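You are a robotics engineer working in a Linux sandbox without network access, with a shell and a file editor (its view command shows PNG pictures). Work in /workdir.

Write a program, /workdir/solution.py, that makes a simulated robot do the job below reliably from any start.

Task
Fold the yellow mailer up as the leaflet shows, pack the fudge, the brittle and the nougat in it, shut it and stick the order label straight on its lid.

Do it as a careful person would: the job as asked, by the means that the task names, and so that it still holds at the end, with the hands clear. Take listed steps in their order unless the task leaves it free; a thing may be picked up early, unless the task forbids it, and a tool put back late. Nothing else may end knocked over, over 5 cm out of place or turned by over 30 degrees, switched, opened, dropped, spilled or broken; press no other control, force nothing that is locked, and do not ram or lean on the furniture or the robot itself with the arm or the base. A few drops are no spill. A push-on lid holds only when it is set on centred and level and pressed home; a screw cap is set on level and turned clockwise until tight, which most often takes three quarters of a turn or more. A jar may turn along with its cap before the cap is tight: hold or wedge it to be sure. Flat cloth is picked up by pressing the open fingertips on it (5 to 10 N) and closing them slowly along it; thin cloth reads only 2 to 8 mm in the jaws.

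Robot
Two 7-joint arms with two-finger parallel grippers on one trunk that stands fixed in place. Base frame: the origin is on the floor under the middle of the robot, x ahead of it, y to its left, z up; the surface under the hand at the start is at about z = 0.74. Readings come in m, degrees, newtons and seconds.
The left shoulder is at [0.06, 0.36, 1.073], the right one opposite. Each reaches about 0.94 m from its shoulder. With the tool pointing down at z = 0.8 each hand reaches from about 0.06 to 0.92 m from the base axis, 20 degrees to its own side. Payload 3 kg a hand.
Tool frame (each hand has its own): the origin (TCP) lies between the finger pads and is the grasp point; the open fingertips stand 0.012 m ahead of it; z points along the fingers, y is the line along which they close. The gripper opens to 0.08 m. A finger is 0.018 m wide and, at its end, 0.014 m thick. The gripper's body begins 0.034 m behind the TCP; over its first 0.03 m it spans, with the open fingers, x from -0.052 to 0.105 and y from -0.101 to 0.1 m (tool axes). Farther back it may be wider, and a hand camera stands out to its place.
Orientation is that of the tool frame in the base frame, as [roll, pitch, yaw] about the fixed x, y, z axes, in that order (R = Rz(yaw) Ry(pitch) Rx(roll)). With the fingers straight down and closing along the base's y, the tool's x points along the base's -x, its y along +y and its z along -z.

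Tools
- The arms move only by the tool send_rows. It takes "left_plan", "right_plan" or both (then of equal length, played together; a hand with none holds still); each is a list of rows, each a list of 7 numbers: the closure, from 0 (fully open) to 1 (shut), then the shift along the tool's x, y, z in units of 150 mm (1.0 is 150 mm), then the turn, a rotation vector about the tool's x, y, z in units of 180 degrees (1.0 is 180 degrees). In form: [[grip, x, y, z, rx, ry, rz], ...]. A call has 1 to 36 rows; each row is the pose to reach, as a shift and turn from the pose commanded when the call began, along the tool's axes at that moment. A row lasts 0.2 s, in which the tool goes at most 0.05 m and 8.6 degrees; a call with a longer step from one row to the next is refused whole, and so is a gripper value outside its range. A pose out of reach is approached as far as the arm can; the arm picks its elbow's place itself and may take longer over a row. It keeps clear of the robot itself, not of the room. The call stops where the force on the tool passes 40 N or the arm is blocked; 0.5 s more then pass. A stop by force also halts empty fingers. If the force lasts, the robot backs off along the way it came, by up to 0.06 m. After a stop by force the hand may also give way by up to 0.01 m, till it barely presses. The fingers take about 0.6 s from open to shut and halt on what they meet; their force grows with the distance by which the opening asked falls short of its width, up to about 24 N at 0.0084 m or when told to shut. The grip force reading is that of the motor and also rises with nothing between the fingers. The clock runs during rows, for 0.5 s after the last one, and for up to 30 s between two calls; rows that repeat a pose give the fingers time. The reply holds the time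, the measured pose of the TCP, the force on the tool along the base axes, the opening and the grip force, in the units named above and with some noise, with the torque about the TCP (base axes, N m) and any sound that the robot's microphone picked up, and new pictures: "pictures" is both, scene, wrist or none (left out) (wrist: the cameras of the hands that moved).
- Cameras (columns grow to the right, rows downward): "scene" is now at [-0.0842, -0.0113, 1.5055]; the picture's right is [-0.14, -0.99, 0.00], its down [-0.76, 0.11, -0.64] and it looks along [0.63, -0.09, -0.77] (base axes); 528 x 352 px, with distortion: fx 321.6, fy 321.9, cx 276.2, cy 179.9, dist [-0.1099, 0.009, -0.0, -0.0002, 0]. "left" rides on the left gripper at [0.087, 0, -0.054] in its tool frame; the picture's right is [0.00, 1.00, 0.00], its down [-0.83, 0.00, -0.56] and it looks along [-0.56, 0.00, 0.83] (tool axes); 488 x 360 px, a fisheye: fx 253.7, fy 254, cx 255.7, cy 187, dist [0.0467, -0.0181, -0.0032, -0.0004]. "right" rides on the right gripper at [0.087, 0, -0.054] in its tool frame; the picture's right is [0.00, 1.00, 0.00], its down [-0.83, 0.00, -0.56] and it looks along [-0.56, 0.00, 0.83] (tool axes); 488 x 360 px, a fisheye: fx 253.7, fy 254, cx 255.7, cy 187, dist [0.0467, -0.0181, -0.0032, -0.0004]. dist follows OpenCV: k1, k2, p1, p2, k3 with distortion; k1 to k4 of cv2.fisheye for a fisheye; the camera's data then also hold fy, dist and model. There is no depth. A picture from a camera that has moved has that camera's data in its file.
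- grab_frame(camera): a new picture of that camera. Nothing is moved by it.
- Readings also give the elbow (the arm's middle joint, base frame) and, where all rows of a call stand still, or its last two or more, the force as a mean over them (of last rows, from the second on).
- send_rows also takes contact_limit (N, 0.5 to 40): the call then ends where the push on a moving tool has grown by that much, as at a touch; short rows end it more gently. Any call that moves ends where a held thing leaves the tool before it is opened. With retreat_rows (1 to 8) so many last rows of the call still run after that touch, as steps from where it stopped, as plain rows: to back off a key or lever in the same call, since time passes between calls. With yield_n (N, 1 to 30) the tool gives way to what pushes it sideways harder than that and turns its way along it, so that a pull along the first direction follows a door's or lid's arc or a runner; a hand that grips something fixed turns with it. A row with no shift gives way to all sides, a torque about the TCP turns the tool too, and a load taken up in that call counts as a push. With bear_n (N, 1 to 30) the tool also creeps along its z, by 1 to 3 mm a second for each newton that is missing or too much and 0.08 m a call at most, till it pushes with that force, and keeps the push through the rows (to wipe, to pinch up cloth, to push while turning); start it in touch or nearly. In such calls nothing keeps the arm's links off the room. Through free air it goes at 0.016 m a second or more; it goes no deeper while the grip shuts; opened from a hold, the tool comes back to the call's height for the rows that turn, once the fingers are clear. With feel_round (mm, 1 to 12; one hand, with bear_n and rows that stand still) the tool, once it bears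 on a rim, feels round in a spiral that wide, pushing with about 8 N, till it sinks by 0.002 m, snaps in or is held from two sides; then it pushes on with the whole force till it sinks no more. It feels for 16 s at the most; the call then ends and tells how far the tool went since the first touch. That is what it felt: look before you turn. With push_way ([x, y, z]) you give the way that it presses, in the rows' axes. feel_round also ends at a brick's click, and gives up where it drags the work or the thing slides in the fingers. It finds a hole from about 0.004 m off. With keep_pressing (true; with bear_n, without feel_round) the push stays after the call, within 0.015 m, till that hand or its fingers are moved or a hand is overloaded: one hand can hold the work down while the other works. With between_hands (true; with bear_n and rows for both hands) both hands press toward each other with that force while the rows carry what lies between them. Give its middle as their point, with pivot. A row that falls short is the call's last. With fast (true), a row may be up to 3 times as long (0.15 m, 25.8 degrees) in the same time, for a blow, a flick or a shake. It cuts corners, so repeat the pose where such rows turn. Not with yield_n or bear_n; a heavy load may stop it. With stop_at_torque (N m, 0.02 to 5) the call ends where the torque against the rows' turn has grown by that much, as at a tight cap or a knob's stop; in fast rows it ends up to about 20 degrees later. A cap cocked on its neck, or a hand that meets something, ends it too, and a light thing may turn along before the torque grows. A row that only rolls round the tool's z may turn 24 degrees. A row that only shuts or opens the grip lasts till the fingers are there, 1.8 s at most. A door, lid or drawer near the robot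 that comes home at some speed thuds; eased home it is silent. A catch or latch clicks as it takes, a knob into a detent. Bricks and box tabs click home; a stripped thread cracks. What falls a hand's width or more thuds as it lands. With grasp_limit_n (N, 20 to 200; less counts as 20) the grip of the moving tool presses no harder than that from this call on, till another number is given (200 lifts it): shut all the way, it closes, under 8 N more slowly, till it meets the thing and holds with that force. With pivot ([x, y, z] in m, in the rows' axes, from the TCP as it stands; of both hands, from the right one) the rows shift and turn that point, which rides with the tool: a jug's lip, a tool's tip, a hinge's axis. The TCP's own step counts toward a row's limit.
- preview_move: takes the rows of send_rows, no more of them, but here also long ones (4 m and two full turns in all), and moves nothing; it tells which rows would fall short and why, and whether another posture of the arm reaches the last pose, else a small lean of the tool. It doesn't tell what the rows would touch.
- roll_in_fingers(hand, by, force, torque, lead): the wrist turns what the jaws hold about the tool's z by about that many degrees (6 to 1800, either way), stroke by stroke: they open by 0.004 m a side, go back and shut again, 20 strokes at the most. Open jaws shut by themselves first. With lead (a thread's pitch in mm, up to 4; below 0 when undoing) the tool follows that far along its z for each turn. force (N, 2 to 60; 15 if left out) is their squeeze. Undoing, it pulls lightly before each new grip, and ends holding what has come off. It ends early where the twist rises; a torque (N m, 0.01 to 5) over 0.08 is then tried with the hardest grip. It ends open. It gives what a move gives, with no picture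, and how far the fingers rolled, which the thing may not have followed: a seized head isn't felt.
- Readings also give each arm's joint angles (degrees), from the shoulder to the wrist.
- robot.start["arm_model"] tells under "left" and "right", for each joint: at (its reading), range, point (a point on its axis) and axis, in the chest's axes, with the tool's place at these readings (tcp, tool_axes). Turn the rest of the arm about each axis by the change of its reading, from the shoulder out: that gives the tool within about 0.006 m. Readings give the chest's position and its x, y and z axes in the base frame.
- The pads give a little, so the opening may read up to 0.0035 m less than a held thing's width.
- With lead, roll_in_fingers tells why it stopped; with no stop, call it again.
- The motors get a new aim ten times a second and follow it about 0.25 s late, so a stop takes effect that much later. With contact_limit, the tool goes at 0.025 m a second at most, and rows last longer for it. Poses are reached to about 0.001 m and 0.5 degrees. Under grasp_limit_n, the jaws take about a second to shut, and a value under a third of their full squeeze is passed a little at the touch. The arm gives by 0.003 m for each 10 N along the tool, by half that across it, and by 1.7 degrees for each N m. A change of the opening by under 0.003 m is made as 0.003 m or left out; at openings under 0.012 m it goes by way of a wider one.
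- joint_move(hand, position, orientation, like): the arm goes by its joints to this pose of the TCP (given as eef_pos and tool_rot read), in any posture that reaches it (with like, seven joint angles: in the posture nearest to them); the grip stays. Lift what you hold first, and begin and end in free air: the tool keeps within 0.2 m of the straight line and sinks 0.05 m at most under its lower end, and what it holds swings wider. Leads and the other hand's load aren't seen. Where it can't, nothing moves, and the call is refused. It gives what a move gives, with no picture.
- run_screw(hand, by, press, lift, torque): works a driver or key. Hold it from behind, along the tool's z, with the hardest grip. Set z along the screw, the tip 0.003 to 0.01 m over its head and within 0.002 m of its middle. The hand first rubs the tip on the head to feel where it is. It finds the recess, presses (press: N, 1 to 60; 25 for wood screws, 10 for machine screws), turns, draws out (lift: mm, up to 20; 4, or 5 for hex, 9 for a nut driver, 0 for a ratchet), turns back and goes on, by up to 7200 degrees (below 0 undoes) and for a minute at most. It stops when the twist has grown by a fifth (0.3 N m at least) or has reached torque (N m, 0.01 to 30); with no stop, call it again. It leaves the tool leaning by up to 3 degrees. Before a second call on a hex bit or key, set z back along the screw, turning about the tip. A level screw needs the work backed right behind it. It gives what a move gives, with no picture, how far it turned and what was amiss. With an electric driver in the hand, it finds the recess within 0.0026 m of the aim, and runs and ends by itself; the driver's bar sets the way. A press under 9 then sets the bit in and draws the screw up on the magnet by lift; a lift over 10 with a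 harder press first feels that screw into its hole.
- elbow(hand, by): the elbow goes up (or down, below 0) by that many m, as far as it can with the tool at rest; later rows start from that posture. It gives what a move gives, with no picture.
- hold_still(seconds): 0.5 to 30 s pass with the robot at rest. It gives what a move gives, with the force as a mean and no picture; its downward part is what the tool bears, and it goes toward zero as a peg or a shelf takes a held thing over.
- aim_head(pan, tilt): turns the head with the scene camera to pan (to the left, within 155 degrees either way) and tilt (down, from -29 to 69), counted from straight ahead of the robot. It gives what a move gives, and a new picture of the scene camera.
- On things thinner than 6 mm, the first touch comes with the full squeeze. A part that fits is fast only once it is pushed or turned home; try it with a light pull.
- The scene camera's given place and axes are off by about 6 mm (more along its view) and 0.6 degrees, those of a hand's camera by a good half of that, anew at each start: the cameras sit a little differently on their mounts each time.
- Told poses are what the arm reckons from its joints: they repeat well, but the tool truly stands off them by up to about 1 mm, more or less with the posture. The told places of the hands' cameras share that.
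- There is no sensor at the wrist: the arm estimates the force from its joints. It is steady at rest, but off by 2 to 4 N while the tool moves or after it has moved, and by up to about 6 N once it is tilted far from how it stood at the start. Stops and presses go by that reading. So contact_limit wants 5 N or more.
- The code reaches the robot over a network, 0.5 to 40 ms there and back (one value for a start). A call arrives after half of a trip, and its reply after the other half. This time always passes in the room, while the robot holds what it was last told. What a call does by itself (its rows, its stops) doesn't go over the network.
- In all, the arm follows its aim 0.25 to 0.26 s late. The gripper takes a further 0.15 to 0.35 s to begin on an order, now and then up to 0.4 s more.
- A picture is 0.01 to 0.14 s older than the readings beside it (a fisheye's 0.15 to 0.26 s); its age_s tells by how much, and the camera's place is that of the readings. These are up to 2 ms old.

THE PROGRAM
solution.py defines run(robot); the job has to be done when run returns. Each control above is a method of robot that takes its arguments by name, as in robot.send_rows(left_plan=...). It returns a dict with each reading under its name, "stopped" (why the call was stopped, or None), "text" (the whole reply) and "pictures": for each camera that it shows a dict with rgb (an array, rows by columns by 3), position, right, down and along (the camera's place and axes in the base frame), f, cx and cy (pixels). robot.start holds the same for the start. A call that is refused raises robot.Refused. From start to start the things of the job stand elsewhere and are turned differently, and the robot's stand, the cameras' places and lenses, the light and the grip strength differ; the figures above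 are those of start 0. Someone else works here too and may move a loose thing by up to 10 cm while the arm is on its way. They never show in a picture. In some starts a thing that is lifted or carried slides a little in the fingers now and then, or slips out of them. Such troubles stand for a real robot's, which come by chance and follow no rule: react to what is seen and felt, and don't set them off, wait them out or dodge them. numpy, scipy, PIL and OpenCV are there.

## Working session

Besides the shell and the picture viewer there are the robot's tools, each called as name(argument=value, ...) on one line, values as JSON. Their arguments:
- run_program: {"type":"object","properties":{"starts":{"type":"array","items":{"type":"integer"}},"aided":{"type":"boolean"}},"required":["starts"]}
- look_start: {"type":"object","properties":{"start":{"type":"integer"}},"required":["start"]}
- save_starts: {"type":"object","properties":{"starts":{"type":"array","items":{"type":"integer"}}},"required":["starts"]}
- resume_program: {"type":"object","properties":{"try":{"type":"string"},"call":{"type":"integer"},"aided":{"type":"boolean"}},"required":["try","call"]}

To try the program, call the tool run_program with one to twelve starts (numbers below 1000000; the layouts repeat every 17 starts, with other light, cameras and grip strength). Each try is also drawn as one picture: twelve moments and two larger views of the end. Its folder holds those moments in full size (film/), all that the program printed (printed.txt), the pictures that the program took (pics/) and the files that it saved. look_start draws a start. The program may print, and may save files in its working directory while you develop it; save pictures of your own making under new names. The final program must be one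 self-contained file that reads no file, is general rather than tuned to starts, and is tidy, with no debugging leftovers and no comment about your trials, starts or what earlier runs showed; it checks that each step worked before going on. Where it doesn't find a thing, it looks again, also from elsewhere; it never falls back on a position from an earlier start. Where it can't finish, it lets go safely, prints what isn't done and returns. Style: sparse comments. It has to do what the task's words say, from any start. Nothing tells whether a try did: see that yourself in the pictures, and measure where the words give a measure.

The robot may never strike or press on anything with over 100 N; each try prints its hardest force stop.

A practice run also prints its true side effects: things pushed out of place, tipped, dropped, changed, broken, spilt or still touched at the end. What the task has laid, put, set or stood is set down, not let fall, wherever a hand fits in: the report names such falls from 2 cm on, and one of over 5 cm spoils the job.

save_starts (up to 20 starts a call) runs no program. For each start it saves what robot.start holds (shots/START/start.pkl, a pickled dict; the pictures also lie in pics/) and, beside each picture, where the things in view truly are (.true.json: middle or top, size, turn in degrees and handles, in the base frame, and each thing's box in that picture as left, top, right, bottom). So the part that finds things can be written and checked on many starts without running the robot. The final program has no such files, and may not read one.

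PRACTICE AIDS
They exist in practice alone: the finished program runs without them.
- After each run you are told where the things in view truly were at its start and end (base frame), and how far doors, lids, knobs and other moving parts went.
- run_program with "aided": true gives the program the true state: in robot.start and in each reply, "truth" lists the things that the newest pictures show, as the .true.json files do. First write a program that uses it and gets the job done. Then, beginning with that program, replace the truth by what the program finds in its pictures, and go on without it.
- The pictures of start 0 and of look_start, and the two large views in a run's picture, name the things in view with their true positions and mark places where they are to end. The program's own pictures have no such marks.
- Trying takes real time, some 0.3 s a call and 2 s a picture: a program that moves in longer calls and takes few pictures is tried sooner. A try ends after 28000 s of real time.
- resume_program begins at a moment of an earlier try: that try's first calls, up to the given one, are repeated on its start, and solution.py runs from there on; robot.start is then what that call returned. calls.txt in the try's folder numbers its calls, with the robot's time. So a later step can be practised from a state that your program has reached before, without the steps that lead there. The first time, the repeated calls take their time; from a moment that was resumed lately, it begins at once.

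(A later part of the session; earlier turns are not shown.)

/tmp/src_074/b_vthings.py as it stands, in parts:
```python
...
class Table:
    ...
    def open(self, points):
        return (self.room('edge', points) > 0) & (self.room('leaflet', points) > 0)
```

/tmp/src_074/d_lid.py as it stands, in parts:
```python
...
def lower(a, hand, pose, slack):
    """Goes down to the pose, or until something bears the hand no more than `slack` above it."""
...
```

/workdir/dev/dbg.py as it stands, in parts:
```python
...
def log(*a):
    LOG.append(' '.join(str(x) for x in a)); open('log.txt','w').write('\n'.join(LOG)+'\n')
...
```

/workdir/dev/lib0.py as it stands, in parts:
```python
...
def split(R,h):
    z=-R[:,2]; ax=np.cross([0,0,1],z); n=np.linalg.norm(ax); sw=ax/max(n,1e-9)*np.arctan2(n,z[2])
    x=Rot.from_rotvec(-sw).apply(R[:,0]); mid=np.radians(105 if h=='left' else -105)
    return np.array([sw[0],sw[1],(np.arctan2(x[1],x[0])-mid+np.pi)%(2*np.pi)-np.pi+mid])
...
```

```bash
cd /workdir; RUN=074 P=1 W=260 ./lg 30 | sed -n 1,75p | cut -c1-250; sed -n 1,110p src/c_fold.py
```

```text
/workdir/runs/074_start30
survey 13.2 0.99 [-0.0,-0.2,-0.2] [-5.4,0.1,2.0]
#### find the things done, call 16, t=13.2,
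plan None 16 [513,-76,-2.2] left 0.0 now 10257.4
look#2 call 27 t=32.7 share=0.98 [0.2,-0.2,-0.2]
== shove(<<run_path>.Frame object at 0x7f5ba1b210f0>, 0) 32.7  <513,-6 y-80 t0>  L[-108,98,86] F[-2.0,0.6,-1.7] g0.0/19 R[91,29,86] F[-0.9,0.3,1.0] g0.0/19 l[5,29,18,122,2,29,-80] r[6,26,20,128,-2,22,-56]
shove 34.4  <513,-6 y-80 t0>  L[-108,98,22] F[-2.2,0.1,-0.2] g0.0/19 R[91,29,22] F[-0.9,-0.0,2.2] g0.0/19
shove 36.3  <513,-6 y-80 t0>  L[-108,98,16] F[-5.4,-4.0,13] g0.0/18 R[92,29,17] F[1.1,-3.5,13] g0.0/18
shove 40.1  <447,-85 y-63 t0>  L[-108,89,17] F[-3.0,7.6,8.5] g0.0/19 R[93,24,17] F[-0.8,4.4,14] g0.0/18
shove 41.8  <447,-85 y-63 t0>  L[-107,87,86] F[-0.8,2.6,-0.7] g0.0/19 R[92,21,86] F[-0.4,-0.5,1.2] g0.0/19
look#3 call 37 t=47.2 share=1.00 [-0.4,0.0,0.4]
look#4 call 45 t=55.0 share=0.99 [-0.2,-0.1,0.4]
== shove(<<run_path>.Frame object at 0x7f5ba1b214e0>, 0) 55.0  <447,-85 y-63 t0>  L[-66,124,86] F[-1.1,2.6,0.1] g0.0/19 R[71,-37,87] F[-0.4,0.1,-0.4] g0.0/16 l[13,28,20,124,2,29,-83] r[20,10,9,153,27,10,-65]
shove 56.7  <447,-85 y-63 t0>  L[-66,124,22] F[-1.3,0.3,-1.5] g0.0/19 R[70,-38,22] F[-0.8,0.8,1.5] g0.0/16
shove 58.6  <447,-85 y-63 t0>  L[-66,124,16] F[-5.4,-1.8,12] g0.0/19 R[71,-38,16] F[-1.3,-1.9,14] g0.0/17
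STOP stopped in row 5 (right hand): the force on the tool passed its limit at 40 N off 19 60.0  <450,-84 y-57 t0>  L[-64,125,17] F[-2.2,0.3,2.8] g0.0/19 R[73,-35,17] F[-0.2,-0.6,1.8] g10.0/0 l[16,36,16,124,1,18,-76] r[12,26,15,147,27,2,-76]
STOP stopped in row 3 (right hand): the force on the tool passed its limit at 40 N off 13 61.1  <450,-82 y-52 t0>  L[-63,127,17] F[-3.1,0.9,4.7] g0.0/18 R[78,-31,17] F[-0.9,-0.7,4.0] g0.0/0 l[17,35,16,127,2,15,-72] r[12,26,14,144,23,5,-79]
shove 63.9  <467,-83 y-29 t0>  L[-70,123,16] F[4.0,6.9,11] g0.0/19 R[92,-9.5,17] F[-3.3,-5.5,15] g0.0/0
shove 64.8  <466,-83 y-29 t0>  L[-72,122,86] F[1.9,3.2,0.4] g0.0/19 R[92,-7.4,86] F[-0.7,0.7,0.0] g0.0/0
look#5 call 57 t=68.6 share=1.00 [0.3,0.3,0.5]
look#6 call 64 t=75.1 share=0.98 [0.5,0.4,0.5]
== shove(<<run_path>.Frame object at 0x7f5ba1b21710>, 0) 75.1  <466,-83 y-29 t0>  L[-21,147,86] F[-0.0,1.3,0.8] g0.0/18 R[12,-62,86] F[-0.2,-0.7,1.1] g0.0/19 l[8,26,24,128,0,26,-81] r[9,12,20,152,15,9,-56]
shove 76.7  <466,-83 y-29 t0>  L[-21,147,22] F[-0.0,2.5,1.0] g0.0/19 R[12,-62,21] F[-0.9,-0.3,1.3] g0.0/19
shove 78.7  <466,-83 y-29 t0>  L[-21,147,17] F[-4.9,1.3,11] g0.0/19 R[13,-62,16] F[-2.1,-2.9,14] g0.0/19
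STOP stopped in row 9 (right hand): the force on the tool passed its limit at 40 N off 19 80.9  <487,-78 y-18 t0>  L[-23,147,17] F[-1.0,0.6,0.5] g0.0/19 R[20,-59,17] F[-0.1,0.2,1.6] g0.0/0 l[13,34,17,130,0,13,-68] r[6,29,18,141,3,7,-67]
STOP stopped in row 5 (right hand): the force on the tool passed its limit at 40 N off 19 82.3  <491,-77 y-13 t0>  L[-22,148,17] F[-0.4,1.8,0.2] g0.0/19 R[33,-55,17] F[0.7,-0.4,2.0] g0.0/0 l[16,32,15,133,3,10,-61] r[4,31,19,136,0,12,-73]
STOP stopped in row 6 (right hand): the force on the tool passed its limit at 40 N off 13 84.0  <498,-75 y-7 t0>  L[-23,148,17] F[1.3,2.4,0.0] g0.0/19 R[54,-48,17] F[-0.0,-1.5,2.4] g0.0/0 l[20,31,12,136,7,6,-51] r[2,35,20,128,-5,18,-82]
BLOCKED stopped in row 6 (right hand): the force on the tool passed its limit at 40 N
look#7 call 81 t=101.5 share=1.00 [0.3,0.8,0.4] fw=-1/0 rfe=0/0 lfe=1/0
plan None 2 [518,-75,-0.6] left 0.0 now 18.7
sweet#8 brittle [-2.0,-0.3,0.0]
gripped 120.0  <498,-75 y-7 t0>  L[-102,340,19] F[-0.1,1.9,-0.6] g38.1/8
down 124.1  <498,-75 y-7 t0>  L[-141,507,19] F[1.5,2.8,0.4] g38.1/8
look#9 call 105 t=134.8 share=0.99 [0.4,0.8,0.4]
== shove(<<run_path>.Frame object at 0x7f5ba1b23380>, 0) 134.8  <498,-75 y-7 t0>  L[-8.5,154,86] F[2.1,2.0,1.3] g0.0/19 R[1.0,-57,86] F[-1.6,1.2,0.1] g0.0/18 l[-1,24,30,134,-7,21,-61] r[4,18,22,142,8,16,-69]
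shove 136.4  <498,-75 y-7 t0>  L[-8.3,154,21] F[-0.1,2.0,2.1] g0.0/19 R[1.0,-57,21] F[0.1,1.0,1.6] g0.0/17
shove 138.3  <499,-75 y-7 t0>  L[-9.4,154,16] F[-2.3,3.8,13] g0.0/19 R[0.3,-57,17] F[-3.6,-0.8,14] g0.0/17
STOP stopped in row 6 (right hand): the force on the tool passed its limit at 40 N off 17 140.0  <510,-75 y-4 t0>  L[-7.7,154,17] F[-0.3,1.0,0.3] g0.0/19 R[8.5,-57,17] F[-0.3,-0.6,5.1] g10.0/0 l[7,34,20,131,-12,12,-54] r[6,31,17,135,2,11,-71]
shove 140.9  <516,-75 y-3 t0>  L[-8.5,153,17] F[-0.7,4.7,13] g0.0/19 R[16,-56,17] F[-8.6,-0.5,17] g0.0/0
shove 141.9  <516,-75 y-3 t0>  L[-9.3,153,86] F[0.8,1.3,0.0] g0.0/19 R[18,-56,85] F[-0.5,-0.3,0.3] g0.0/0
look#10 call 116 t=146.4 share=1.00 [0.3,-0.3,0.3]
sweet#11 nougat [-0.5,-0.2,0.0]
gripped 161.7  <516,-75 y-3 t0>  L[84,358,19] F[0.4,2.1,0.8] g37.7/9
down 166.1  <516,-75 y-3 t0>  L[9.3,566,20] F[1.4,1.4,0.1] g37.7/9
look#12 call 142 t=177.1 share=0.98 [-0.3,-0.6,0.3]
== crack_front('right',) 177.1  <516,-75 y-3 t0>  L[-24,34,97] F[1.7,1.0,0.8] g69.6/0 R[-24,-137,92] F[-0.5,0.7,0.4] g0.0/19 l[6,31,33,126,-3,18,-56] r[-11,13,27,146,-16,22,-76]
hold 183.7  <516,-73 y-3 t0>  L[-25,32,17] F[-2.8,7.3,18] g69.6/0 R[-24,-131,12] F[0.1,-1.0,1.4] g0.0/19
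pre 184.6  <516,-73 y-3 t0>  L[-25,32,17] F[-3.2,7.3,18] g69.6/0 R[-24,-130,12] F[0.5,-6.8,2.7] g0.0/19
top 188.8 fw=41 <517,-72 y-3 t0>  L[-25,32,17] F[-1.2,9.4,18] g69.6/0 R[-25,-115,51] F[2.0,-8.1,1.1] g0.0/19
STOP stopped in row 2 (left hand): the force on the tool passed its limit at 40 N off 8 192.9 fw=18 <517,-73 y-3 t0>  L[-25,32,18] F[2.2,2.5,0.3] g69.6/0 R[-26,-142,34] F[0.8,0.6,1.1] g0.0/19 l[13,41,26,123,-7,10,-54] r[-4,23,18,144,-28,16,-68]
hold 194.5 fw=18 <518,-74 y-3 t0>  L[-26,32,17] F[-0.9,8.8,17] g69.6/0 R[-27,-141,35] F[0.7,0.6,1.2] g0.0/18
in 198.2 fw=18 <518,-74 y-3 t0>  L[-26,32,17] F[-0.5,7.5,17] g69.6/0 R[-27,-125,16] F[-0.8,0.2,0.5] g40.0/0
f135 203.5 fw=133 <518,-75 y-3 t0>  L[-26,33,17] F[-0.1,8.1,16] g69.6/0 R[-27,-42,44] F[-1.6,-2.7,4.1] g40.0/0
held 216.4 fw=156 lfe=-61 rfe=-62 <518,-75 y-3 t0>  L[-26,33,17] F[1.2,7.5,18] g69.6/0 R[-27,-32,28] F[-3.0,0.1,15] g40.0/0
look#13 call 165 t=224.4 share=0.98 [0.4,0.3,0.3] fw=91/93 rfe=-33/-34 lfe=-34/-34
#### fold the front wall done, call 165, t=224.4,
look#14 call 175 t=236.3 share=0.91 [0.4,1.4,0.3]
== crack_back('left',) 236.3 fw=93 rfe=-34 lfe=-34 <517,-75 y-3 t0>  L[-1.1,305,92] F[0.6,2.4,-0.6] g0.0/19 R[0.5,-26,96] F[-0.6,1.1,0.6] g69.9/0 l[-1,17,15,139,-9,25,-51] r[15,21,15,130,-16,32,-45]
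hold 242.7 fw=93 lfe=-34 rfe=-34 <517,-75 y-3 t0>  L[-1.0,298,12] F[2.7,3.2,2.2] g0.0/19 R[0.3,-26,16] F[-5.5,-3.1,18] g69.9/0
pre 243.4 fw=93 lfe=-34 rfe=-34 <517,-75 y-3 t0>  L[-1.0,298,12] F[2.3,7.1,2.6] g0.0/19 R[0.3,-26,16] F[-5.4,-3.1,18] g69.9/0
STOP stopped in row 5 (right hand): the force on the tool passed its limit at 40 N off 12 244.9 fw=93 lfe=-34 rfe=-34 <517,-77 y-3 t0>  L[-1.8,299,25] F[0.7,1.6,0.4] g0.0/19 R[0.0,-24,16] F[-1.2,0.5,6.0] g70.3/0 l[4,27,10,136,-16,17,-45] r[18,32,10,1
hold 251.5 fw=93 rfe=-34 lfe=-34 <518,-75 y-3 t0>  L[-2.4,304,72] F[1.6,2.6,1.0] g0.0/19 R[0.7,-24,16] F[-4.7,-6.0,21] g70.3/0
in 255.2 fw=93 rfe=-34 lfe=-34 <518,-75 y-3 t0>  L[-1.8,295,16] F[1.4,2.7,1.0] g40.0/0 R[0.8,-24,16] F[-4.5,-4.5,21] g70.3/0
b84 261.6 fw=93 rfe=-34 lfe=-34 <518,-75 y-3 t0>  L[-0.6,98,211] F[2.0,2.8,0.0] g40.0/0 R[0.8,-24,16] F[-4.4,-4.6,20] g70.3/0
rest 266.9 fw=93 rfe=-34 lfe=-34 <519,-75 y-3 t0>  L[-3.6,309,72] F[1.4,0.4,0.9] g40.0/0 R[-0.1,-24,16] F[-4.2,-5.0,22] g69.9/0
look#15 call 196 t=272.5 share=0.99 [0.5,0.4,0.5] bw=-1/-0 l=2/0 rbe=1 lbe=1/0
look#16 call 204 t=280.8 share=0.90 [0.6,1.5,0.5]
== crack_back('left',) 280.8 fw=93 rfe=-34 lfe=-34 <518,-75 y-3 t0>  L[-2.2,307,92] F[1.9,0.6,1.8] g0.0/19 R[0.9,-26,95] F[0.7,0.8,0.1] g69.9/0 l[-115,-24,134,138,36,30,-82] r[14,21,15,130,-17,32,-45]
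hold 287.3 fw=92 rfe=-34 lfe=-34 <518,-76 y-3 t0>  L[-1.7,299,13] F[0.8,2.9,1.3] g0.0/18 R[1.5,-25,15] F[-5.3,-3.6,18] g69.9/0
pre 288.0 fw=92 rfe=-34 lfe=-34 <518,-76 y-3 t0>  L[-1.7,298,12] F[0.9,5.9,1.3] g0.0/19 R[1.5,-25,15] F[-5.3,-3.5,19] g69.9/0
STOP stopped in row 26 (right hand): the force on the tool passed its limit at 40 N off 10 293.7 fw=92 bw=3 rfe=-34 lfe=-34 <519,-76 y-3 t0>  L[-2.4,265,128] F[-0.4,1.7,0.6] g0.0/18 R[0.6,-25,16] F[-0.1,0.7,1.4] g69.9/0 l[-103,-22,125,136,32,35,-75] 
hold 299.0 fw=92 bw=3 rfe=-34 lfe=-34 <519,-75 y-3 t0>  L[-3.6,304,71] F[1.9,1.5,2.1] g0.0/19 R[1.2,-25,16] F[-3.4,-5.5,18] g69.9/0
in 302.4 fw=92 bw=3 rfe=-34 lfe=-34 <519,-74 y-3 t0>  L[-3.4,294,16] F[0.4,8.9,1.3] g40.3/1 R[1.3,-25,16] F[-3.7,-5.5,20] g69.9/0
STOP stopped in row 6 (right hand): the force on the tool passed its limit at 40 N off 20 304.0 bw=4 rfe=-34 lfe=-34 <519,-82 y-2 t0>  L[2.3,299,34] F[1.9,2.9,0.2] g40.0/0 R[1.6,-17,16] F[-1.2,-0.5,6.2] g69.9/0 l[-125,-35,140,132,80,46,-142] r[17,33,
b84 309.4 bw=3 rfe=-34 lfe=-34 <519,-82 y-2 t0>  L[0.1,103,209] F[1.1,3.4,1.1] g40.0/0 R[1.9,-18,16] F[0.7,-2.8,18] g69.9/0


def shove(a, B, goal, skew):
    """Slides the flat mailer to the goal under both hands' fingertips, which slip by about a third of their way."""
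    start, end = (F.world((0, 48, 0)) for F in (B, goal))

    def at(t, h):
        middle, turned = start + (1.5 * t - 0.25) * (end - start), skew + 1.5 * (t - 0.5) * wrap(goal.yaw - B.yaw)
        return {hand: Frame(middle, turned - 90 * SIDE[hand]).pose((112, 0, CARD + h), 0, (10, 0), 0, at=(8.75, 0)) for hand in HANDS}
    for stations, step in (([(0, 70), (0, 5)], 45), ([(0, -5)], 1.6), ([(t, -5) for t in np.linspace(0, 1, 6)], 10), ([(1, 70)], 45)):
        a.play({hand: [at(*station)[hand] for station in stations] for hand in HANDS}, step=step, patience=2); rep(a, 'shove')


def corner(H, v, h, yaw=20):
    """An upright hand, camera outward and turned by yaw, whose leading fingertip corner is at (0, v, h)."""
    return H.pose((0, v, h), yaw - 90, (0, 0), 0, at=(0, 8.75 * cos(yaw) + 13.3 * abs(sin(yaw))))


def behind(H, length, t, lean=15, bite=12, push=1):
    """The hand whose fingertips reach `bite` past the edge of a panel that stands at the angle t on the crease H."""
    v, h = -(length - push) * cos(t) - 1.4 * sin(t), length * sin(t) + 1.4 - 1.4 * cos(t)
    pitch = min(np.interp(t, (85, 130), (lean, 24)), 15 + 0.45 * max(h - bite * (sin(t) if t > 90 else 1), 0))
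    along = max(t, 90 - pitch)
    bite = min(bite, (h - 1.5 - 17.5 * sin(pitch)) / sin(along))
    return H.pose((0, v + bite * cos(along), h - bite * sin(along)), -90, (0, -pitch), 40, at=(0, 8.75))


def crack(a, hand, H, length, holder, top, by, preload):
    """Lifts a flat panel by friction on its edge, far enough for the crease to take a set."""
    other, H2 = OTHER[hand], H.sub(0, 2)
    a.play({hand: [corner(H, -length - 7, h) for h in (80, 7)], other: [holder(H2).but((0, 0, h)) for h in (80, 7)]})
    a.go(hand, corner(H, -length - 7, -0.4), corner(H, -length + 2, -0.4), step=2.2, patience=2)
    a.go(other, holder(H2).but((0, 0, -7)), step=1.6, patience=3); rep(a, 'hold')

    def on(t, r):
        return corner(H2, -r * cos(t), r * sin(t) - 0.4)
    a.go(hand, on(0, length - preload), step=2, patience=1); rep(a, 'pre')
    with suppress(Blocked):
        a.go(hand, *[on(t, length - np.interp(t, (0, 20), (preload, 3))) for t in arc(0, top, by)[1:]]); rep(a, 'top')
    a.wait(1)
    a.go(hand, on(top * 0.9, length - 2), on(top * 0.8, length + 2), *[on(t, length + 14) for t in arc(top * 0.7, top * 0.4)], step=15)


def front_holder(H):
    return H.pose((0, 96, CARD), 90, (0, 18), 70, at=(0, 8.75))


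def back_holder(H):
    return H.pose((0, 76, CARD), 90, (0, -4), 70, at=(0, -8.75))


def crack_front(a, B, hand):
    crack(a, hand, B.sub(-25, -58.9), 58.4, front_holder, 45, 2.5, 3)


def crack_back(a, B, hand):
    crack(a, hand, B.sub(0, 58.9, 180), 226.6, back_holder, 36, 1.3, 2)


def reach_under(a, hand, holder, way, depth=7):
    """Holds the floor down, unless the other hand does so already, and brings the hand to the lifted edge."""
    other = OTHER[hand]
    if other not in a.aim or np.linalg.norm(a.aim[other].p - holder.p) > 25:
        a.play({hand: [way[0].but((0, 0, 80))], other: [holder.but((0, 0, h)) for h in (80, 7)]})
    a.go(other, holder.but((0, 0, -depth)), step=1.6, patience=3); rep(a, 'hold')
    a.go(hand, way[0].but((0, 0, 5)), step=15)
    a.go(hand, way[0], step=2.5, patience=1)
    a.go(hand, *way[1:], step=6, patience=1)


def raise_front(a, B, hand, start=16):
    H, length = B.sub(-25, -58.9), 58.4
    start = np.clip(start, 16, 100)
    reach_under(a, hand, front_holder(H), [behind(H, length + 13, start), behind(H, length, start)]); rep(a, 'in')
    a.go(hand, *[behind(H, length, t) for t in arc(start, 135, 5)[1:]]); rep(a, 'f135')
    a.go(hand, *[behind(H, length, t, bite=14).but((0, 0, -np.interp(t, (134, 153), (0, 7)))) for t in arc(136, 154, 2)], step=2)
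    a.wait(8); rep(a, 'held')
    a.go(hand, *[behind(H, length + 3, t) for t in arc(145, 75)], behind(H, length + 50, 65))
    a.go(OTHER[hand], front_holder(H).but((0, 0, 110)))


def under_lid(B, t, push=2):
    return behind(B.sub(0, 58.9, 180), 226.6, t, lean=35, bite=22, push=push)


def raise_back(a, B, hand, start=4):
    """Raises back wall and lid by the flap's edge as far as the holding hand allows."""
    start, holder = np.clip(start, 4, 60), back_holder(B.sub(0, 58.9, 180))
    reach_under(a, hand, holder, [under_lid(B, start, -10), under_lid(B, start)]); rep(a, 'in')
    a.play({hand: [under_lid(B, t) for t in np.r_[arc(4, 30, 2), arc(33, 60, 3), arc(64, 84, 4)] if t > start],
            OTHER[hand]: [a.aim[OTHER[hand]]]}, patience=2); rep(a, 'b84')
    a.wait(2)
    a.go(hand, *[under_lid(B, t, -2) for t in arc(76, 26, 6)], under_lid(B, 22, -40)); rep(a, 'rest')
    a.go(OTHER[hand], holder.but((0, 0, 90)))


def fold_back(a, B, hand, start=26, top=153):
    """With the other hand on a side strip, folds the back wall well past upright."""
    holder = B.half(SIDE[hand]).pose((194, 0, CARD), 0, (4, 0), 70, at=(8.75, 0))
    B = B.sub(-25 * SIDE[hand], 0)
    H, start = B.sub(0, 58.9, 180), np.clip(start, 10, 100)

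    def low(t):
        return behind(H, 59.5, t, lean=24, bite=15).but((0, 0, -np.interp(t, (134, 153), (0, 7))))
    reach_under(a, hand, holder, [under_lid(B, start - 8, -30).but(H.R @ (0, -30, 0)), under_lid(B, start)], 5); rep(a, 'in')
    a.go(hand, *[under_lid(B, t) for t in arc(start, 125, 5)[1:]]); rep(a, 'b125')
    a.go(hand, behind(H, 226.6, 125, lean=24, bite=22, push=2), low(125), step=15); rep(a, 'slid')
    a.go(hand, *map(low, arc(125, 146, 2)), step=2.5); rep(a, 'over')
    for t in arc(150, top, 4):
        a.wait(3)
```

```bash
cd /workdir; RUN=074 P=1 W=300 ./lg 30 | sed -n 58,130p | cut -c1-290
```

```text
== crack_back('left',) 236.3 fw=93 rfe=-34 lfe=-34 <517,-75 y-3 t0>  L[-1.1,305,92] F[0.6,2.4,-0.6] g0.0/19 R[0.5,-26,96] F[-0.6,1.1,0.6] g69.9/0 l[-1,17,15,139,-9,25,-51] r[15,21,15,130,-16,32,-45]
hold 242.7 fw=93 lfe=-34 rfe=-34 <517,-75 y-3 t0>  L[-1.0,298,12] F[2.7,3.2,2.2] g0.0/19 R[0.3,-26,16] F[-5.5,-3.1,18] g69.9/0
pre 243.4 fw=93 lfe=-34 rfe=-34 <517,-75 y-3 t0>  L[-1.0,298,12] F[2.3,7.1,2.6] g0.0/19 R[0.3,-26,16] F[-5.4,-3.1,18] g69.9/0
STOP stopped in row 5 (right hand): the force on the tool passed its limit at 40 N off 12 244.9 fw=93 lfe=-34 rfe=-34 <517,-77 y-3 t0>  L[-1.8,299,25] F[0.7,1.6,0.4] g0.0/19 R[0.0,-24,16] F[-1.2,0.5,6.0] g70.3/0 l[4,27,10,136,-16,17,-45] r[18,32,10,128,-22,24,-40]
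hold 251.5 fw=93 rfe=-34 lfe=-34 <518,-75 y-3 t0>  L[-2.4,304,72] F[1.6,2.6,1.0] g0.0/19 R[0.7,-24,16] F[-4.7,-6.0,21] g70.3/0
in 255.2 fw=93 rfe=-34 lfe=-34 <518,-75 y-3 t0>  L[-1.8,295,16] F[1.4,2.7,1.0] g40.0/0 R[0.8,-24,16] F[-4.5,-4.5,21] g70.3/0
b84 261.6 fw=93 rfe=-34 lfe=-34 <518,-75 y-3 t0>  L[-0.6,98,211] F[2.0,2.8,0.0] g40.0/0 R[0.8,-24,16] F[-4.4,-4.6,20] g70.3/0
rest 266.9 fw=93 rfe=-34 lfe=-34 <519,-75 y-3 t0>  L[-3.6,309,72] F[1.4,0.4,0.9] g40.0/0 R[-0.1,-24,16] F[-4.2,-5.0,22] g69.9/0
look#15 call 196 t=272.5 share=0.99 [0.5,0.4,0.5] bw=-1/-0 l=2/0 rbe=1 lbe=1/0
look#16 call 204 t=280.8 share=0.90 [0.6,1.5,0.5]
== crack_back('left',) 280.8 fw=93 rfe=-34 lfe=-34 <518,-75 y-3 t0>  L[-2.2,307,92] F[1.9,0.6,1.8] g0.0/19 R[0.9,-26,95] F[0.7,0.8,0.1] g69.9/0 l[-115,-24,134,138,36,30,-82] r[14,21,15,130,-17,32,-45]
hold 287.3 fw=92 rfe=-34 lfe=-34 <518,-76 y-3 t0>  L[-1.7,299,13] F[0.8,2.9,1.3] g0.0/18 R[1.5,-25,15] F[-5.3,-3.6,18] g69.9/0
pre 288.0 fw=92 rfe=-34 lfe=-34 <518,-76 y-3 t0>  L[-1.7,298,12] F[0.9,5.9,1.3] g0.0/19 R[1.5,-25,15] F[-5.3,-3.5,19] g69.9/0
STOP stopped in row 26 (right hand): the force on the tool passed its limit at 40 N off 10 293.7 fw=92 bw=3 rfe=-34 lfe=-34 <519,-76 y-3 t0>  L[-2.4,265,128] F[-0.4,1.7,0.6] g0.0/18 R[0.6,-25,16] F[-0.1,0.7,1.4] g69.9/0 l[-103,-22,125,136,32,35,-75] r[17,32,11,127,-23,24,-40]
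hold 299.0 fw=92 bw=3 rfe=-34 lfe=-34 <519,-75 y-3 t0>  L[-3.6,304,71] F[1.9,1.5,2.1] g0.0/19 R[1.2,-25,16] F[-3.4,-5.5,18] g69.9/0
in 302.4 fw=92 bw=3 rfe=-34 lfe=-34 <519,-74 y-3 t0>  L[-3.4,294,16] F[0.4,8.9,1.3] g40.3/1 R[1.3,-25,16] F[-3.7,-5.5,20] g69.9/0
STOP stopped in row 6 (right hand): the force on the tool passed its limit at 40 N off 20 304.0 bw=4 rfe=-34 lfe=-34 <519,-82 y-2 t0>  L[2.3,299,34] F[1.9,2.9,0.2] g40.0/0 R[1.6,-17,16] F[-1.2,-0.5,6.2] g69.9/0 l[-125,-35,140,132,80,46,-142] r[17,33,11,127,-23,24,-40]
b84 309.4 bw=3 rfe=-34 lfe=-34 <519,-82 y-2 t0>  L[0.1,103,209] F[1.1,3.4,1.1] g40.0/0 R[1.9,-18,16] F[0.7,-2.8,18] g69.9/0
rest 314.7 bw=3 rfe=-34 lfe=-34 <519,-82 y-2 t0>  L[1.4,315,72] F[0.7,3.2,1.9] g40.0/0 R[1.9,-18,16] F[0.7,-2.7,19] g69.9/0
look#17 call 226 t=320.8 share=0.91 [-0.3,0.9,-0.3] bw=-0/3 l=1/0 rbe=1 lbe=1/0
look#18 call 235 t=332.8 share=0.80 [0.4,2.5,-0.0]
== crack_back('left',) 332.8 lfe=-34 rfe=-34 bw=3 <519,-82 y-2 t3>  L[1.5,306,92] F[1.5,2.0,1.1] g0.0/19 R[-0.6,-28,95] F[-0.3,1.2,0.7] g69.9/0 l[6,16,9,139,-6,25,-51] r[13,21,16,131,-17,32,-45]
hold 339.2 bw=3 rfe=-34 lfe=-34 <519,-82 y-2 t0>  L[1.0,299,12] F[1.8,3.6,2.8] g0.0/19 R[0.9,-26,16] F[-5.5,-5.4,22] g69.9/1
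pre 340.0 bw=3 rfe=-34 lfe=-34 <519,-82 y-2 t0>  L[0.8,298,12] F[1.7,6.5,3.3] g0.0/19 R[0.9,-26,16] F[-5.4,-5.4,22] g69.9/0
STOP stopped in row 2 (right hand): the force on the tool passed its limit at 40 N off 9 340.8 bw=4 rfe=-34 lfe=-34 <519,-83 y-2 t0>  L[1.0,298,13] F[1.3,2.4,0.0] g0.0/18 R[1.2,-24,16] F[0.9,0.3,2.2] g69.9/0 l[10,29,6,136,-11,16,-47] r[16,32,11,128,-23,24,-41]
hold 347.9 bw=3 rfe=-34 lfe=-34 <520,-90 y-2 t0>  L[-1.5,314,71] F[1.4,1.0,1.1] g0.0/19 R[0.3,-16,16] F[-0.3,-8.9,21] g69.9/0
in 351.3 bw=3 rfe=-34 lfe=-34 <519,-90 y-2 t0>  L[-0.7,303,15] F[0.6,3.8,0.8] g40.0/0 R[1.2,-15,16] F[-0.1,-7.4,20] g69.9/0
STOP stopped in row 9 (right hand): the force on the tool passed its limit at 40 N off 16 353.6 bw=3 rfe=-34 lfe=-34 <519,-89 y-2 t0>  L[-0.4,284,57] F[0.9,1.5,1.0] g40.0/0 R[1.1,-16,16] F[-1.5,-0.5,5.5] g69.9/0 l[-46,42,54,140,10,14,-102] r[16,32,11,127,-23,24,-41]
b84 358.3 bw=3 rfe=-34 lfe=-34 <519,-89 y-2 t0>  L[0.5,106,209] F[0.2,4.7,1.5] g40.0/0 R[1.2,-16,16] F[-5.8,-4.3,22] g69.9/0
rest 363.6 bw=3 rfe=-34 lfe=-34 <519,-89 y-2 t0>  L[0.3,318,72] F[2.2,0.6,2.0] g40.0/0 R[1.3,-16,16] F[-5.6,-5.0,22] g69.9/0
look#19 call 257 t=369.7 share=0.94 [0.2,0.7,0.0] bw=0/3 l=-1/-0 rbe=0 lbe=0/0
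look#20 call 266 t=380.9 share=0.85 [0.8,2.4,0.2]
== crack_back('left',) 380.9 rfe=-34 lfe=-34 bw=3 <519,-89 y-2 t3>  L[-0.3,306,92] F[1.1,0.7,0.5] g0.0/15 R[0.6,-27,95] F[-0.5,-0.5,1.2] g69.9/0 l[8,16,8,139,-6,25,-51] r[11,20,16,132,-18,32,-46]
hold 387.1 bw=3 rfe=-34 lfe=-34 <519,-89 y-2 t0>  L[-1.0,299,13] F[1.0,2.1,0.1] g0.0/16 R[2.0,-25,16] F[-6.2,-4.2,20] g69.9/0
pre 387.9 bw=3 rfe=-34 lfe=-34 <519,-89 y-2 t0>  L[-0.3,298,12] F[1.8,5.0,0.6] g0.0/16 R[2.0,-25,16] F[-6.4,-4.3,20] g69.9/0
STOP stopped in row 11 (right hand): the force on the tool passed its limit at 40 N off 8 390.6 bw=9 l=5 rfe=-34 lfe=-34 <519,-90 y-2 t0>  L[-1.1,292,59] F[2.0,3.6,0.1] g0.0/16 R[2.4,-24,16] F[-0.2,0.5,4.1] g69.9/0 l[10,22,8,138,-8,21,-47] r[15,32,11,128,-24,24,-41]
hold 397.1 bw=4 rfe=-34 lfe=-34 <520,-91 y-2 t0>  L[-1.8,307,72] F[1.2,2.7,1.2] g0.0/15 R[1.7,-22,16] F[-1.3,-7.7,21] g69.9/0
STOP stopped in row 5 (right hand): the force on the tool passed its limit at 40 N off 1 399.0 bw=4 rfe=-34 lfe=-34 <520,-90 y-2 t0>  L[-2.0,308,21] F[1.6,1.7,0.8] g40.0/0 R[1.4,-22,16] F[-0.3,0.3,3.0] g69.9/0 l[-17,32,28,138,2,12,-86] r[15,32,11,128,-24,24,-41]
BLOCKED stopped in row 5 (right hand): the force on the tool passed its limit at 40 N
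look#21 call 288 t=417.4 share=0.90 [-0.4,0.9,-0.0] bw=1/3 l=-1/-0 rbe=0 lbe=-0/-0
look#22 call 297 t=427.3 share=0.83 [0.2,2.7,0.1] rfe=-28/-34
== crack_back('left',) 427.3 lfe=-34 rfe=-34 bw=3 <520,-90 y-2 t3>  L[-0.6,306,92] F[1.1,3.0,0.0] g0.0/15 R[-0.8,-27,95] F[-0.4,-0.1,-0.9] g69.9/0 l[-1,17,17,139,-11,25,-47] r[1,22,26,131,-25,33,-41]
hold 433.6 bw=3 rfe=-34 lfe=-34 <520,-90 y-2 t0>  L[-0.2,299,12] F[2.5,5.2,2.0] g0.0/15 R[0.4,-24,16] F[-5.9,-3.7,18] g69.9/0
pre 434.3 bw=3 rfe=-34 lfe=-34 <520,-90 y-2 t0>  L[-0.9,298,12] F[1.2,6.8,3.0] g0.0/15 R[0.5,-24,16] F[-5.9,-3.4,18] g69.9/0
top 440.5 tf=4 bw=26 l=14 rfe=-34 lfe=-34 <520,-90 y-2 t0>  L[-0.6,253,144] F[-1.5,3.5,-1.6] g0.0/16 R[1.0,-24,16] F[-4.0,-2.5,18] g70.3/1
hold 445.1 bw=6 rfe=-34 lfe=-34 <520,-89 y-2 t0>  L[-1.1,304,72] F[2.6,1.5,2.3] g0.0/16 R[1.1,-25,16] F[-2.5,-6.2,18] g69.9/0
in 448.7 bw=6 rfe=-34 lfe=-34 <520,-89 y-2 t0>  L[-0.1,293,16] F[-0.2,1.7,0.0] g40.0/0 R[1.2,-25,16] F[-2.3,-4.7,18] g69.9/1
STOP stopped in row 5 (right hand): the force on the tool passed its limit at 40 N off 18 450.2 bw=8 rfe=-34 lfe=-34 <520,-91 y-2 t0>  L[0.2,294,27] F[1.6,2.1,1.1] g40.0/0 R[0.9,-22,16] F[-0.7,3.1,5.9] g69.9/0 l[-33,38,42,138,-6,12,-84] r[6,34,19,127,-33,26,-35]
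STOP stopped in row 4 (right hand): the force on the tool passed its limit at 40 N off 15 451.4 bw=12 l=3 rfe=-34 lfe=-34 <520,-95 y-2 t0>  L[-0.9,286,50] F[0.6,2.6,0.5] g40.0/0 R[2.5,-19,16] F[0.2,0.3,3.7] g69.9/0 l[-46,44,53,139,-4,14,-90] r[6,34,19,127,-33,26,-35]
b84 456.4 tf=4 bw=73 l=12 rfe=-34 lfe=-34 <520,-96 y-2 t0>  L[0.1,104,210] F[-0.1,5.5,2.0] g40.0/0 R[2.7,-18,16] F[-0.8,-6.3,22] g69.9/0
rest 461.6 bw=34 rfe=-34 lfe=-34 <520,-96 y-2 t0>  L[-0.5,316,73] F[0.9,2.6,0.7] g40.0/0 R[2.7,-18,16] F[-1.3,-8.7,23] g69.9/0
look#23 call 320 t=467.7 share=0.98 [-0.4,0.5,-0.1] bw=33/34 l=1/1 rbe=1 lbe=-0/-0
look#24 call 330 t=482.4 share=0.94 [0.6,0.1,-0.1]
== fold_back('left', 28, 153) 482.4 lfe=-34 <520,-95 y-2 t0>  L[24,332,147] F[1.2,1.5,1.1] g40.0/0 R[-186,0.5,96] F[0.7,0.0,0.8] g69.9/0 l[5,13,2,133,53,45,-128] r[36,4,7,160,-13,14,58]
hold 486.4 lfe=-34 bw=34 <520,-95 y-2 t0>  L[26,331,147] F[0.8,2.2,1.2] g40.0/0 R[-185,0.1,16] F[-1.5,-2.8,16] g69.9/0
in 492.2 lfe=-34 bw=34 <520,-95 y-2 t0>  L[26,258,96] F[1.0,2.6,0.3] g40.0/0 R[-185,0.2,16] F[-1.7,-2.2,17] g69.9/0
b125 496.8 l=8 lfe=-34 <520,-95 y-2 t0>  L[25,-43,178] F[2.2,3.9,2.3] g40.0/0 R[-185,0.2,16] F[-1.6,-2.4,16] g69.9/0
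slid 499.8 bw=124 lfe=-34 <520,-95 y-2 t0>  L[26,49,47] F[0.9,4.2,4.2] g40.0/0 R[-185,0.3,16] F[-0.8,-1.5,15] g69.9/0
over 502.7 bw=141 lbe=-7 rbe=-7 lfe=-34 <520,-95 y-2 t0>  L[26,38,38] F[-2.4,8.5,17] g40.0/0 R[-185,0.3,16] F[-0.2,-2.1,15] g69.9/0
more 507.4 bw=146 lbe=-21 rbe=-21 lfe=-34 <520,-95 y-2 t0>  L[26,36,35] F[-1.0,5.6,19] g40.0/0 R[-185,0.3,16] F[-0.4,-2.3,15] g69.9/0
more 512.1 bw=149 lbe=-31 rbe=-31 lfe=-34 <520,-95 y-2 t0>  L[26,34,33] F[-1.1,4.9,20] g40.0/0 R[-185,0.3,16] F[-0.3,-2.1,15] g69.9/0
held 520.6 bw=153 lbe=-48 rbe=-48 lfe=-34 <520,-95 y-2 t0>  L[26,33,30] F[0.5,1.8,15] g40.0/0 R[-185,0.3,16] F[-0.4,-2.0,15] g69.9/0
look#25 call 351 t=530.4 share=0.95 [-0.2,0.2,-0.0] bw=88/91 l=3/-0 rbe=-21 lbe=-23/-24
#### fold the back wall done, call 351, t=530.4,
look#26 call 356 t=533.1 share=0.96 [-0.2,0.4,-0.0]
plan ('left', -1) 14 [535,-65,-80] None 5.4 now 10440.6
look#27 call 364 t=548.1 share=0.97 [0.9,0.8,0.1]
== pinch_front('left', -1, 8, 0) 548.1 lfe=-34 lbe=-24 <520,-95 y-2 t0>  L[-76,-113,92] F[2.3,0.4,0.1] g39.6/0 l[48,40,10,99,-21,39,70] r[15,-37,-34,154,-23,59,-1]
dragged 557.1 lfe=-34 lbe=-24 bw=86 rfe=-34 <534,-64 y-80 t0>  L[-75,-59,44] F[-1.2,0.3,0.1] g3.0/24
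look#28 call 374 t=564.6 share=0.98 [-0.5,-0.2,-0.1]
look#29 call 382 t=572.8 share=0.97 [1.1,0.6,0.1]
== pinch_front('left', -1) 572.8 lfe=-34 bw=85 lbe=-24 rfe=-34 <534,-64 y-80 t0>  L[-75,-114,92] F[-1.7,1.2,0.7] g39.6/0 l[9,21,33,141,-17,12,-25] r[53,-10,-45,137,-9,50,-75]
== back_ear(1,) 585.1 lfe=-34 rbe=-24 lbe=-24 <535,-64 y-80 t0>  L[-73,-60,44] F[0.7,-0.9,7.4] g3.0/24 R[173,58,103] F[0.9,0.0,-0.1] g79.9/0 l[12,32,24,132,-22,11,-27] r[-47,45,55,122,-6,32,-111]
```

```bash
cd /workdir; cat > /tmp/st.py <<'E'
import re,glob
for f in sorted(glob.glob('runs/06[3-9]*/log.txt')+glob.glob('runs/07*/log.txt')):
    L=open(f).read().split('\n')
    for i,l in enumerate(L):
        if l.startswith('== crack_back'):
            hand='left' if 'left' in l.split()[1] else 'right'; H='R' if hand=='left' else 'L'
            seg=[]
            for m in L[i+1:]:
                if m.startswith(('==','look')): break
                seg.append(m)
            hold=[m for m in seg if m.startswith('hold')]
            F=re.search(H+r'\[[^\]]*\] F(\[[^\]]*\])',hold[0])[1] if hold else ''
            st=[re.search(r'row (\d+) \((\w)',m).groups() for m in seg if m.startswith('STOP') and 'row' in m]
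            st=[a+('H' if b!=hand[0] else 'm') for a,b in st]
            q=re.search(' '+H.lower()+r'(\[[^\]]*\])',l)
            rest=[re.search(r'bw=(-?\d+)',m) for m in seg if m.startswith('rest')]
            print(f[5:-8].ljust(13),hand[0],re.search(r'<[^>]*>',l)[0].ljust(22),F.ljust(17),(q[1] if q else '').ljust(30),rest and rest[0] and rest[0][1],st)
E
python /tmp/st.py
```

```text
066_start0    l <653,-79 y9 t0>        [-4.5,-0.5,15]    [24,36,0,104,-5,42,-71]        33 []
066_start1    r <577,83 y-166 t0>      [4.8,-5.2,16]     [26,26,0,121,-6,36,-45]        None ['14H']
066_start1    r <578,84 y-166 t0>      [5.7,-3.8,16]     [19,26,7,121,-11,36,-41]       32 []
066_start10   l <626,-81 y-10 t0>      [-6.3,-3.8,16]    [25,32,0,110,-5,40,-51]        32 []
066_start12   l <597,-46 y7 t0>        [-4.1,-2.3,15]    [29,31,0,112,-6,38,-63]        32 []
066_start13   l <516,-29 y-6 t0>       [-5.9,-5.3,17]    [31,23,3,126,-7,34,-44]        32 ['4H']
066_start15   l <547,-58 y14 t0>       [-6.8,-3.6,17]    [28,25,2,123,-8,34,-68]        32 []
066_start16   l <588,-10 y-8 t0>       [-5.3,-4.3,16]    [32,32,0,111,-5,40,-46]        29 []
066_start3    r <650,38 y-164 t0>      [0.1,-6.1,15]     [19,37,10,101,-12,46,-38]      33 ['2H']
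066_start4    r <583,74 y164 t0>       [6.9,-3.0,17]     [26,28,0,118,-7,35,-74]        None ['8m', '8H']
066_start4    r <584,75 y163 t0>       [5.2,-0.8,16]     [24,28,2,117,-8,36,-73]        32 []
066_start5    l <591,-25 y-9 t0>       [-4.3,-2.8,13]    [31,31,0,112,-5,40,-46]        33 []
066_start8    r <525,94 y165 t0>       [7.0,-1.1,18]     [3,22,23,130,-24,33,-60]       None ['9H']
066_start8    r <526,95 y165 t0>       [6.2,-2.0,18]     [4,22,22,130,-23,32,-61]       33 ['5H']
066_start9    r <627,-4 y-166 t0>      [1.7,-4.8,14]     [32,37,0,100,-4,45,-42]        33 []
073_start17   l <648,-78 y8 t0>        [-6.6,-3.2,15]    [24,35,-1,104,-5,42,-70]       33 []
073_start19   l <551,-82 y-13 t0>      [-6.1,-6.2,18]    [26,23,2,126,-7,34,-43]        33 []
073_start20   r <653,36 y-164 t0>      [3.5,-3.6,16]     [26,38,1,100,-5,46,-43]        33 []
073_start21   r <580,75 y163 t0>       [7.6,-1.3,16]     [26,27,1,119,-8,35,-74]        33 ['3H']
073_start22   l <592,-29 y-9 t0>       [-4.4,-1.1,13]    [30,31,0,112,-5,40,-47]        31 []
073_start23   l <584,-21 y-16 t0>      [-2.8,-6.4,17]    [32,30,0,113,-4,40,-39]        33 []
073_start24   l <613,-131 y5 t0>       [-6.8,-2.5,16]    [22,28,-2,117,-5,36,-70]       33 []
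073_start27   l <629,-79 y-8 t0>       [-3.1,-2.3,14]    [25,32,-1,110,-5,40,-54]       30 ['28H', '8H']
073_start28   l <579,-16 y11 t0>       [-6.3,-2.5,16]    [32,31,0,112,-6,39,-65]        32 ['27H', '4H', '6H']
073_start29   l <595,-44 y6 t0>        [-4.6,-3.8,14]    [29,30,0,113,-6,39,-62]        32 ['4H']
073_start31   l <565,-36 y-11 t0>      [-6.3,-7.8,17]    [31,27,0,118,-5,37,-44]        32 []
073_start77   r <625,-2 y-166 t0>      [3.0,-5.2,15]     [31,37,0,101,-4,45,-42]        32 []
074_start18   r <549,82 y-160 t0>      [5.5,-5.2,18]     [25,23,4,126,-7,35,-36]        33 ['6H']
074_start25   r <548,90 y160 t0>       [5.7,-1.0,16]     [23,23,4,126,-10,32,-75]       34 ['8m', '29H']
074_start30   l <517,-75 y-3 t0>       [-5.5,-3.1,18]    [15,21,15,130,-16,32,-45]      None ['5H']
074_start30   l <518,-75 y-3 t0>       [-5.3,-3.6,18]    [14,21,15,130,-17,32,-45]      3 ['26H', '6H']
074_start30   l <519,-82 y-2 t3>       [-5.5,-5.4,22]    [13,21,16,131,-17,32,-45]      3 ['2H', '9H']
074_start30   l <519,-89 y-2 t3>       [-6.2,-4.2,20]    [11,20,16,132,-18,32,-46]      [] ['11H', '5H']
074_start30   l <520,-90 y-2 t3>       [-5.9,-3.7,18]    [1,22,26,131,-25,33,-41]       34 ['5H', '4H']
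074_start32   l <548,-55 y14 t0>       [-4.8,-4.1,16]    [31,25,-1,122,-6,34,-69]       32 ['5m', '6m']
074_start33   l <579,-35 y-13 t0>      [-2.0,-4.1,17]    [30,29,1,116,-5,38,-42]        33 []
074_start38   r <581,77 y163 t0>       [7.0,3.1,15]      [26,27,1,118,-8,35,-74]        None []
074_start38   r <583,78 y163 t0>       [7.8,0.7,13]      [24,28,2,118,-9,35,-73]        None ['22H']
074_start38   r <584,80 y163 t0>       [6.4,-0.2,15]     [24,27,2,118,-9,35,-74]        33 []
074_start39   r <581,136 y-165 t0>     [6.0,-3.1,18]     [18,23,3,125,-8,34,-47]        None ['12H']
074_start39   r <581,137 y-164 t0>     [5.1,-4.1,16]     [16,23,6,125,-9,34,-46]        33 ['5H']
074_start41   l <606,-111 y7 t0>       [-3.6,-2.4,14]    [24,28,-1,117,-6,36,-70]       33 []
074_start44   l <635,-71 y-5 t0>       [-2.3,-1.1,14]    [26,33,0,108,-5,41,-56]        32 []
074_start45   l <581,-19 y11 t0>       [-7.7,-4.9,15]    [31,31,1,112,-6,39,-65]        32 []
074_start46   l <599,-46 y8 t0>        [-2.8,-2.9,14]    [29,31,0,112,-6,39,-64]        33 []
074_start48   l <574,-18 y-9 t0>       [-3.3,-5.1,17]    [32,29,0,114,-5,39,-44]        33 []
```

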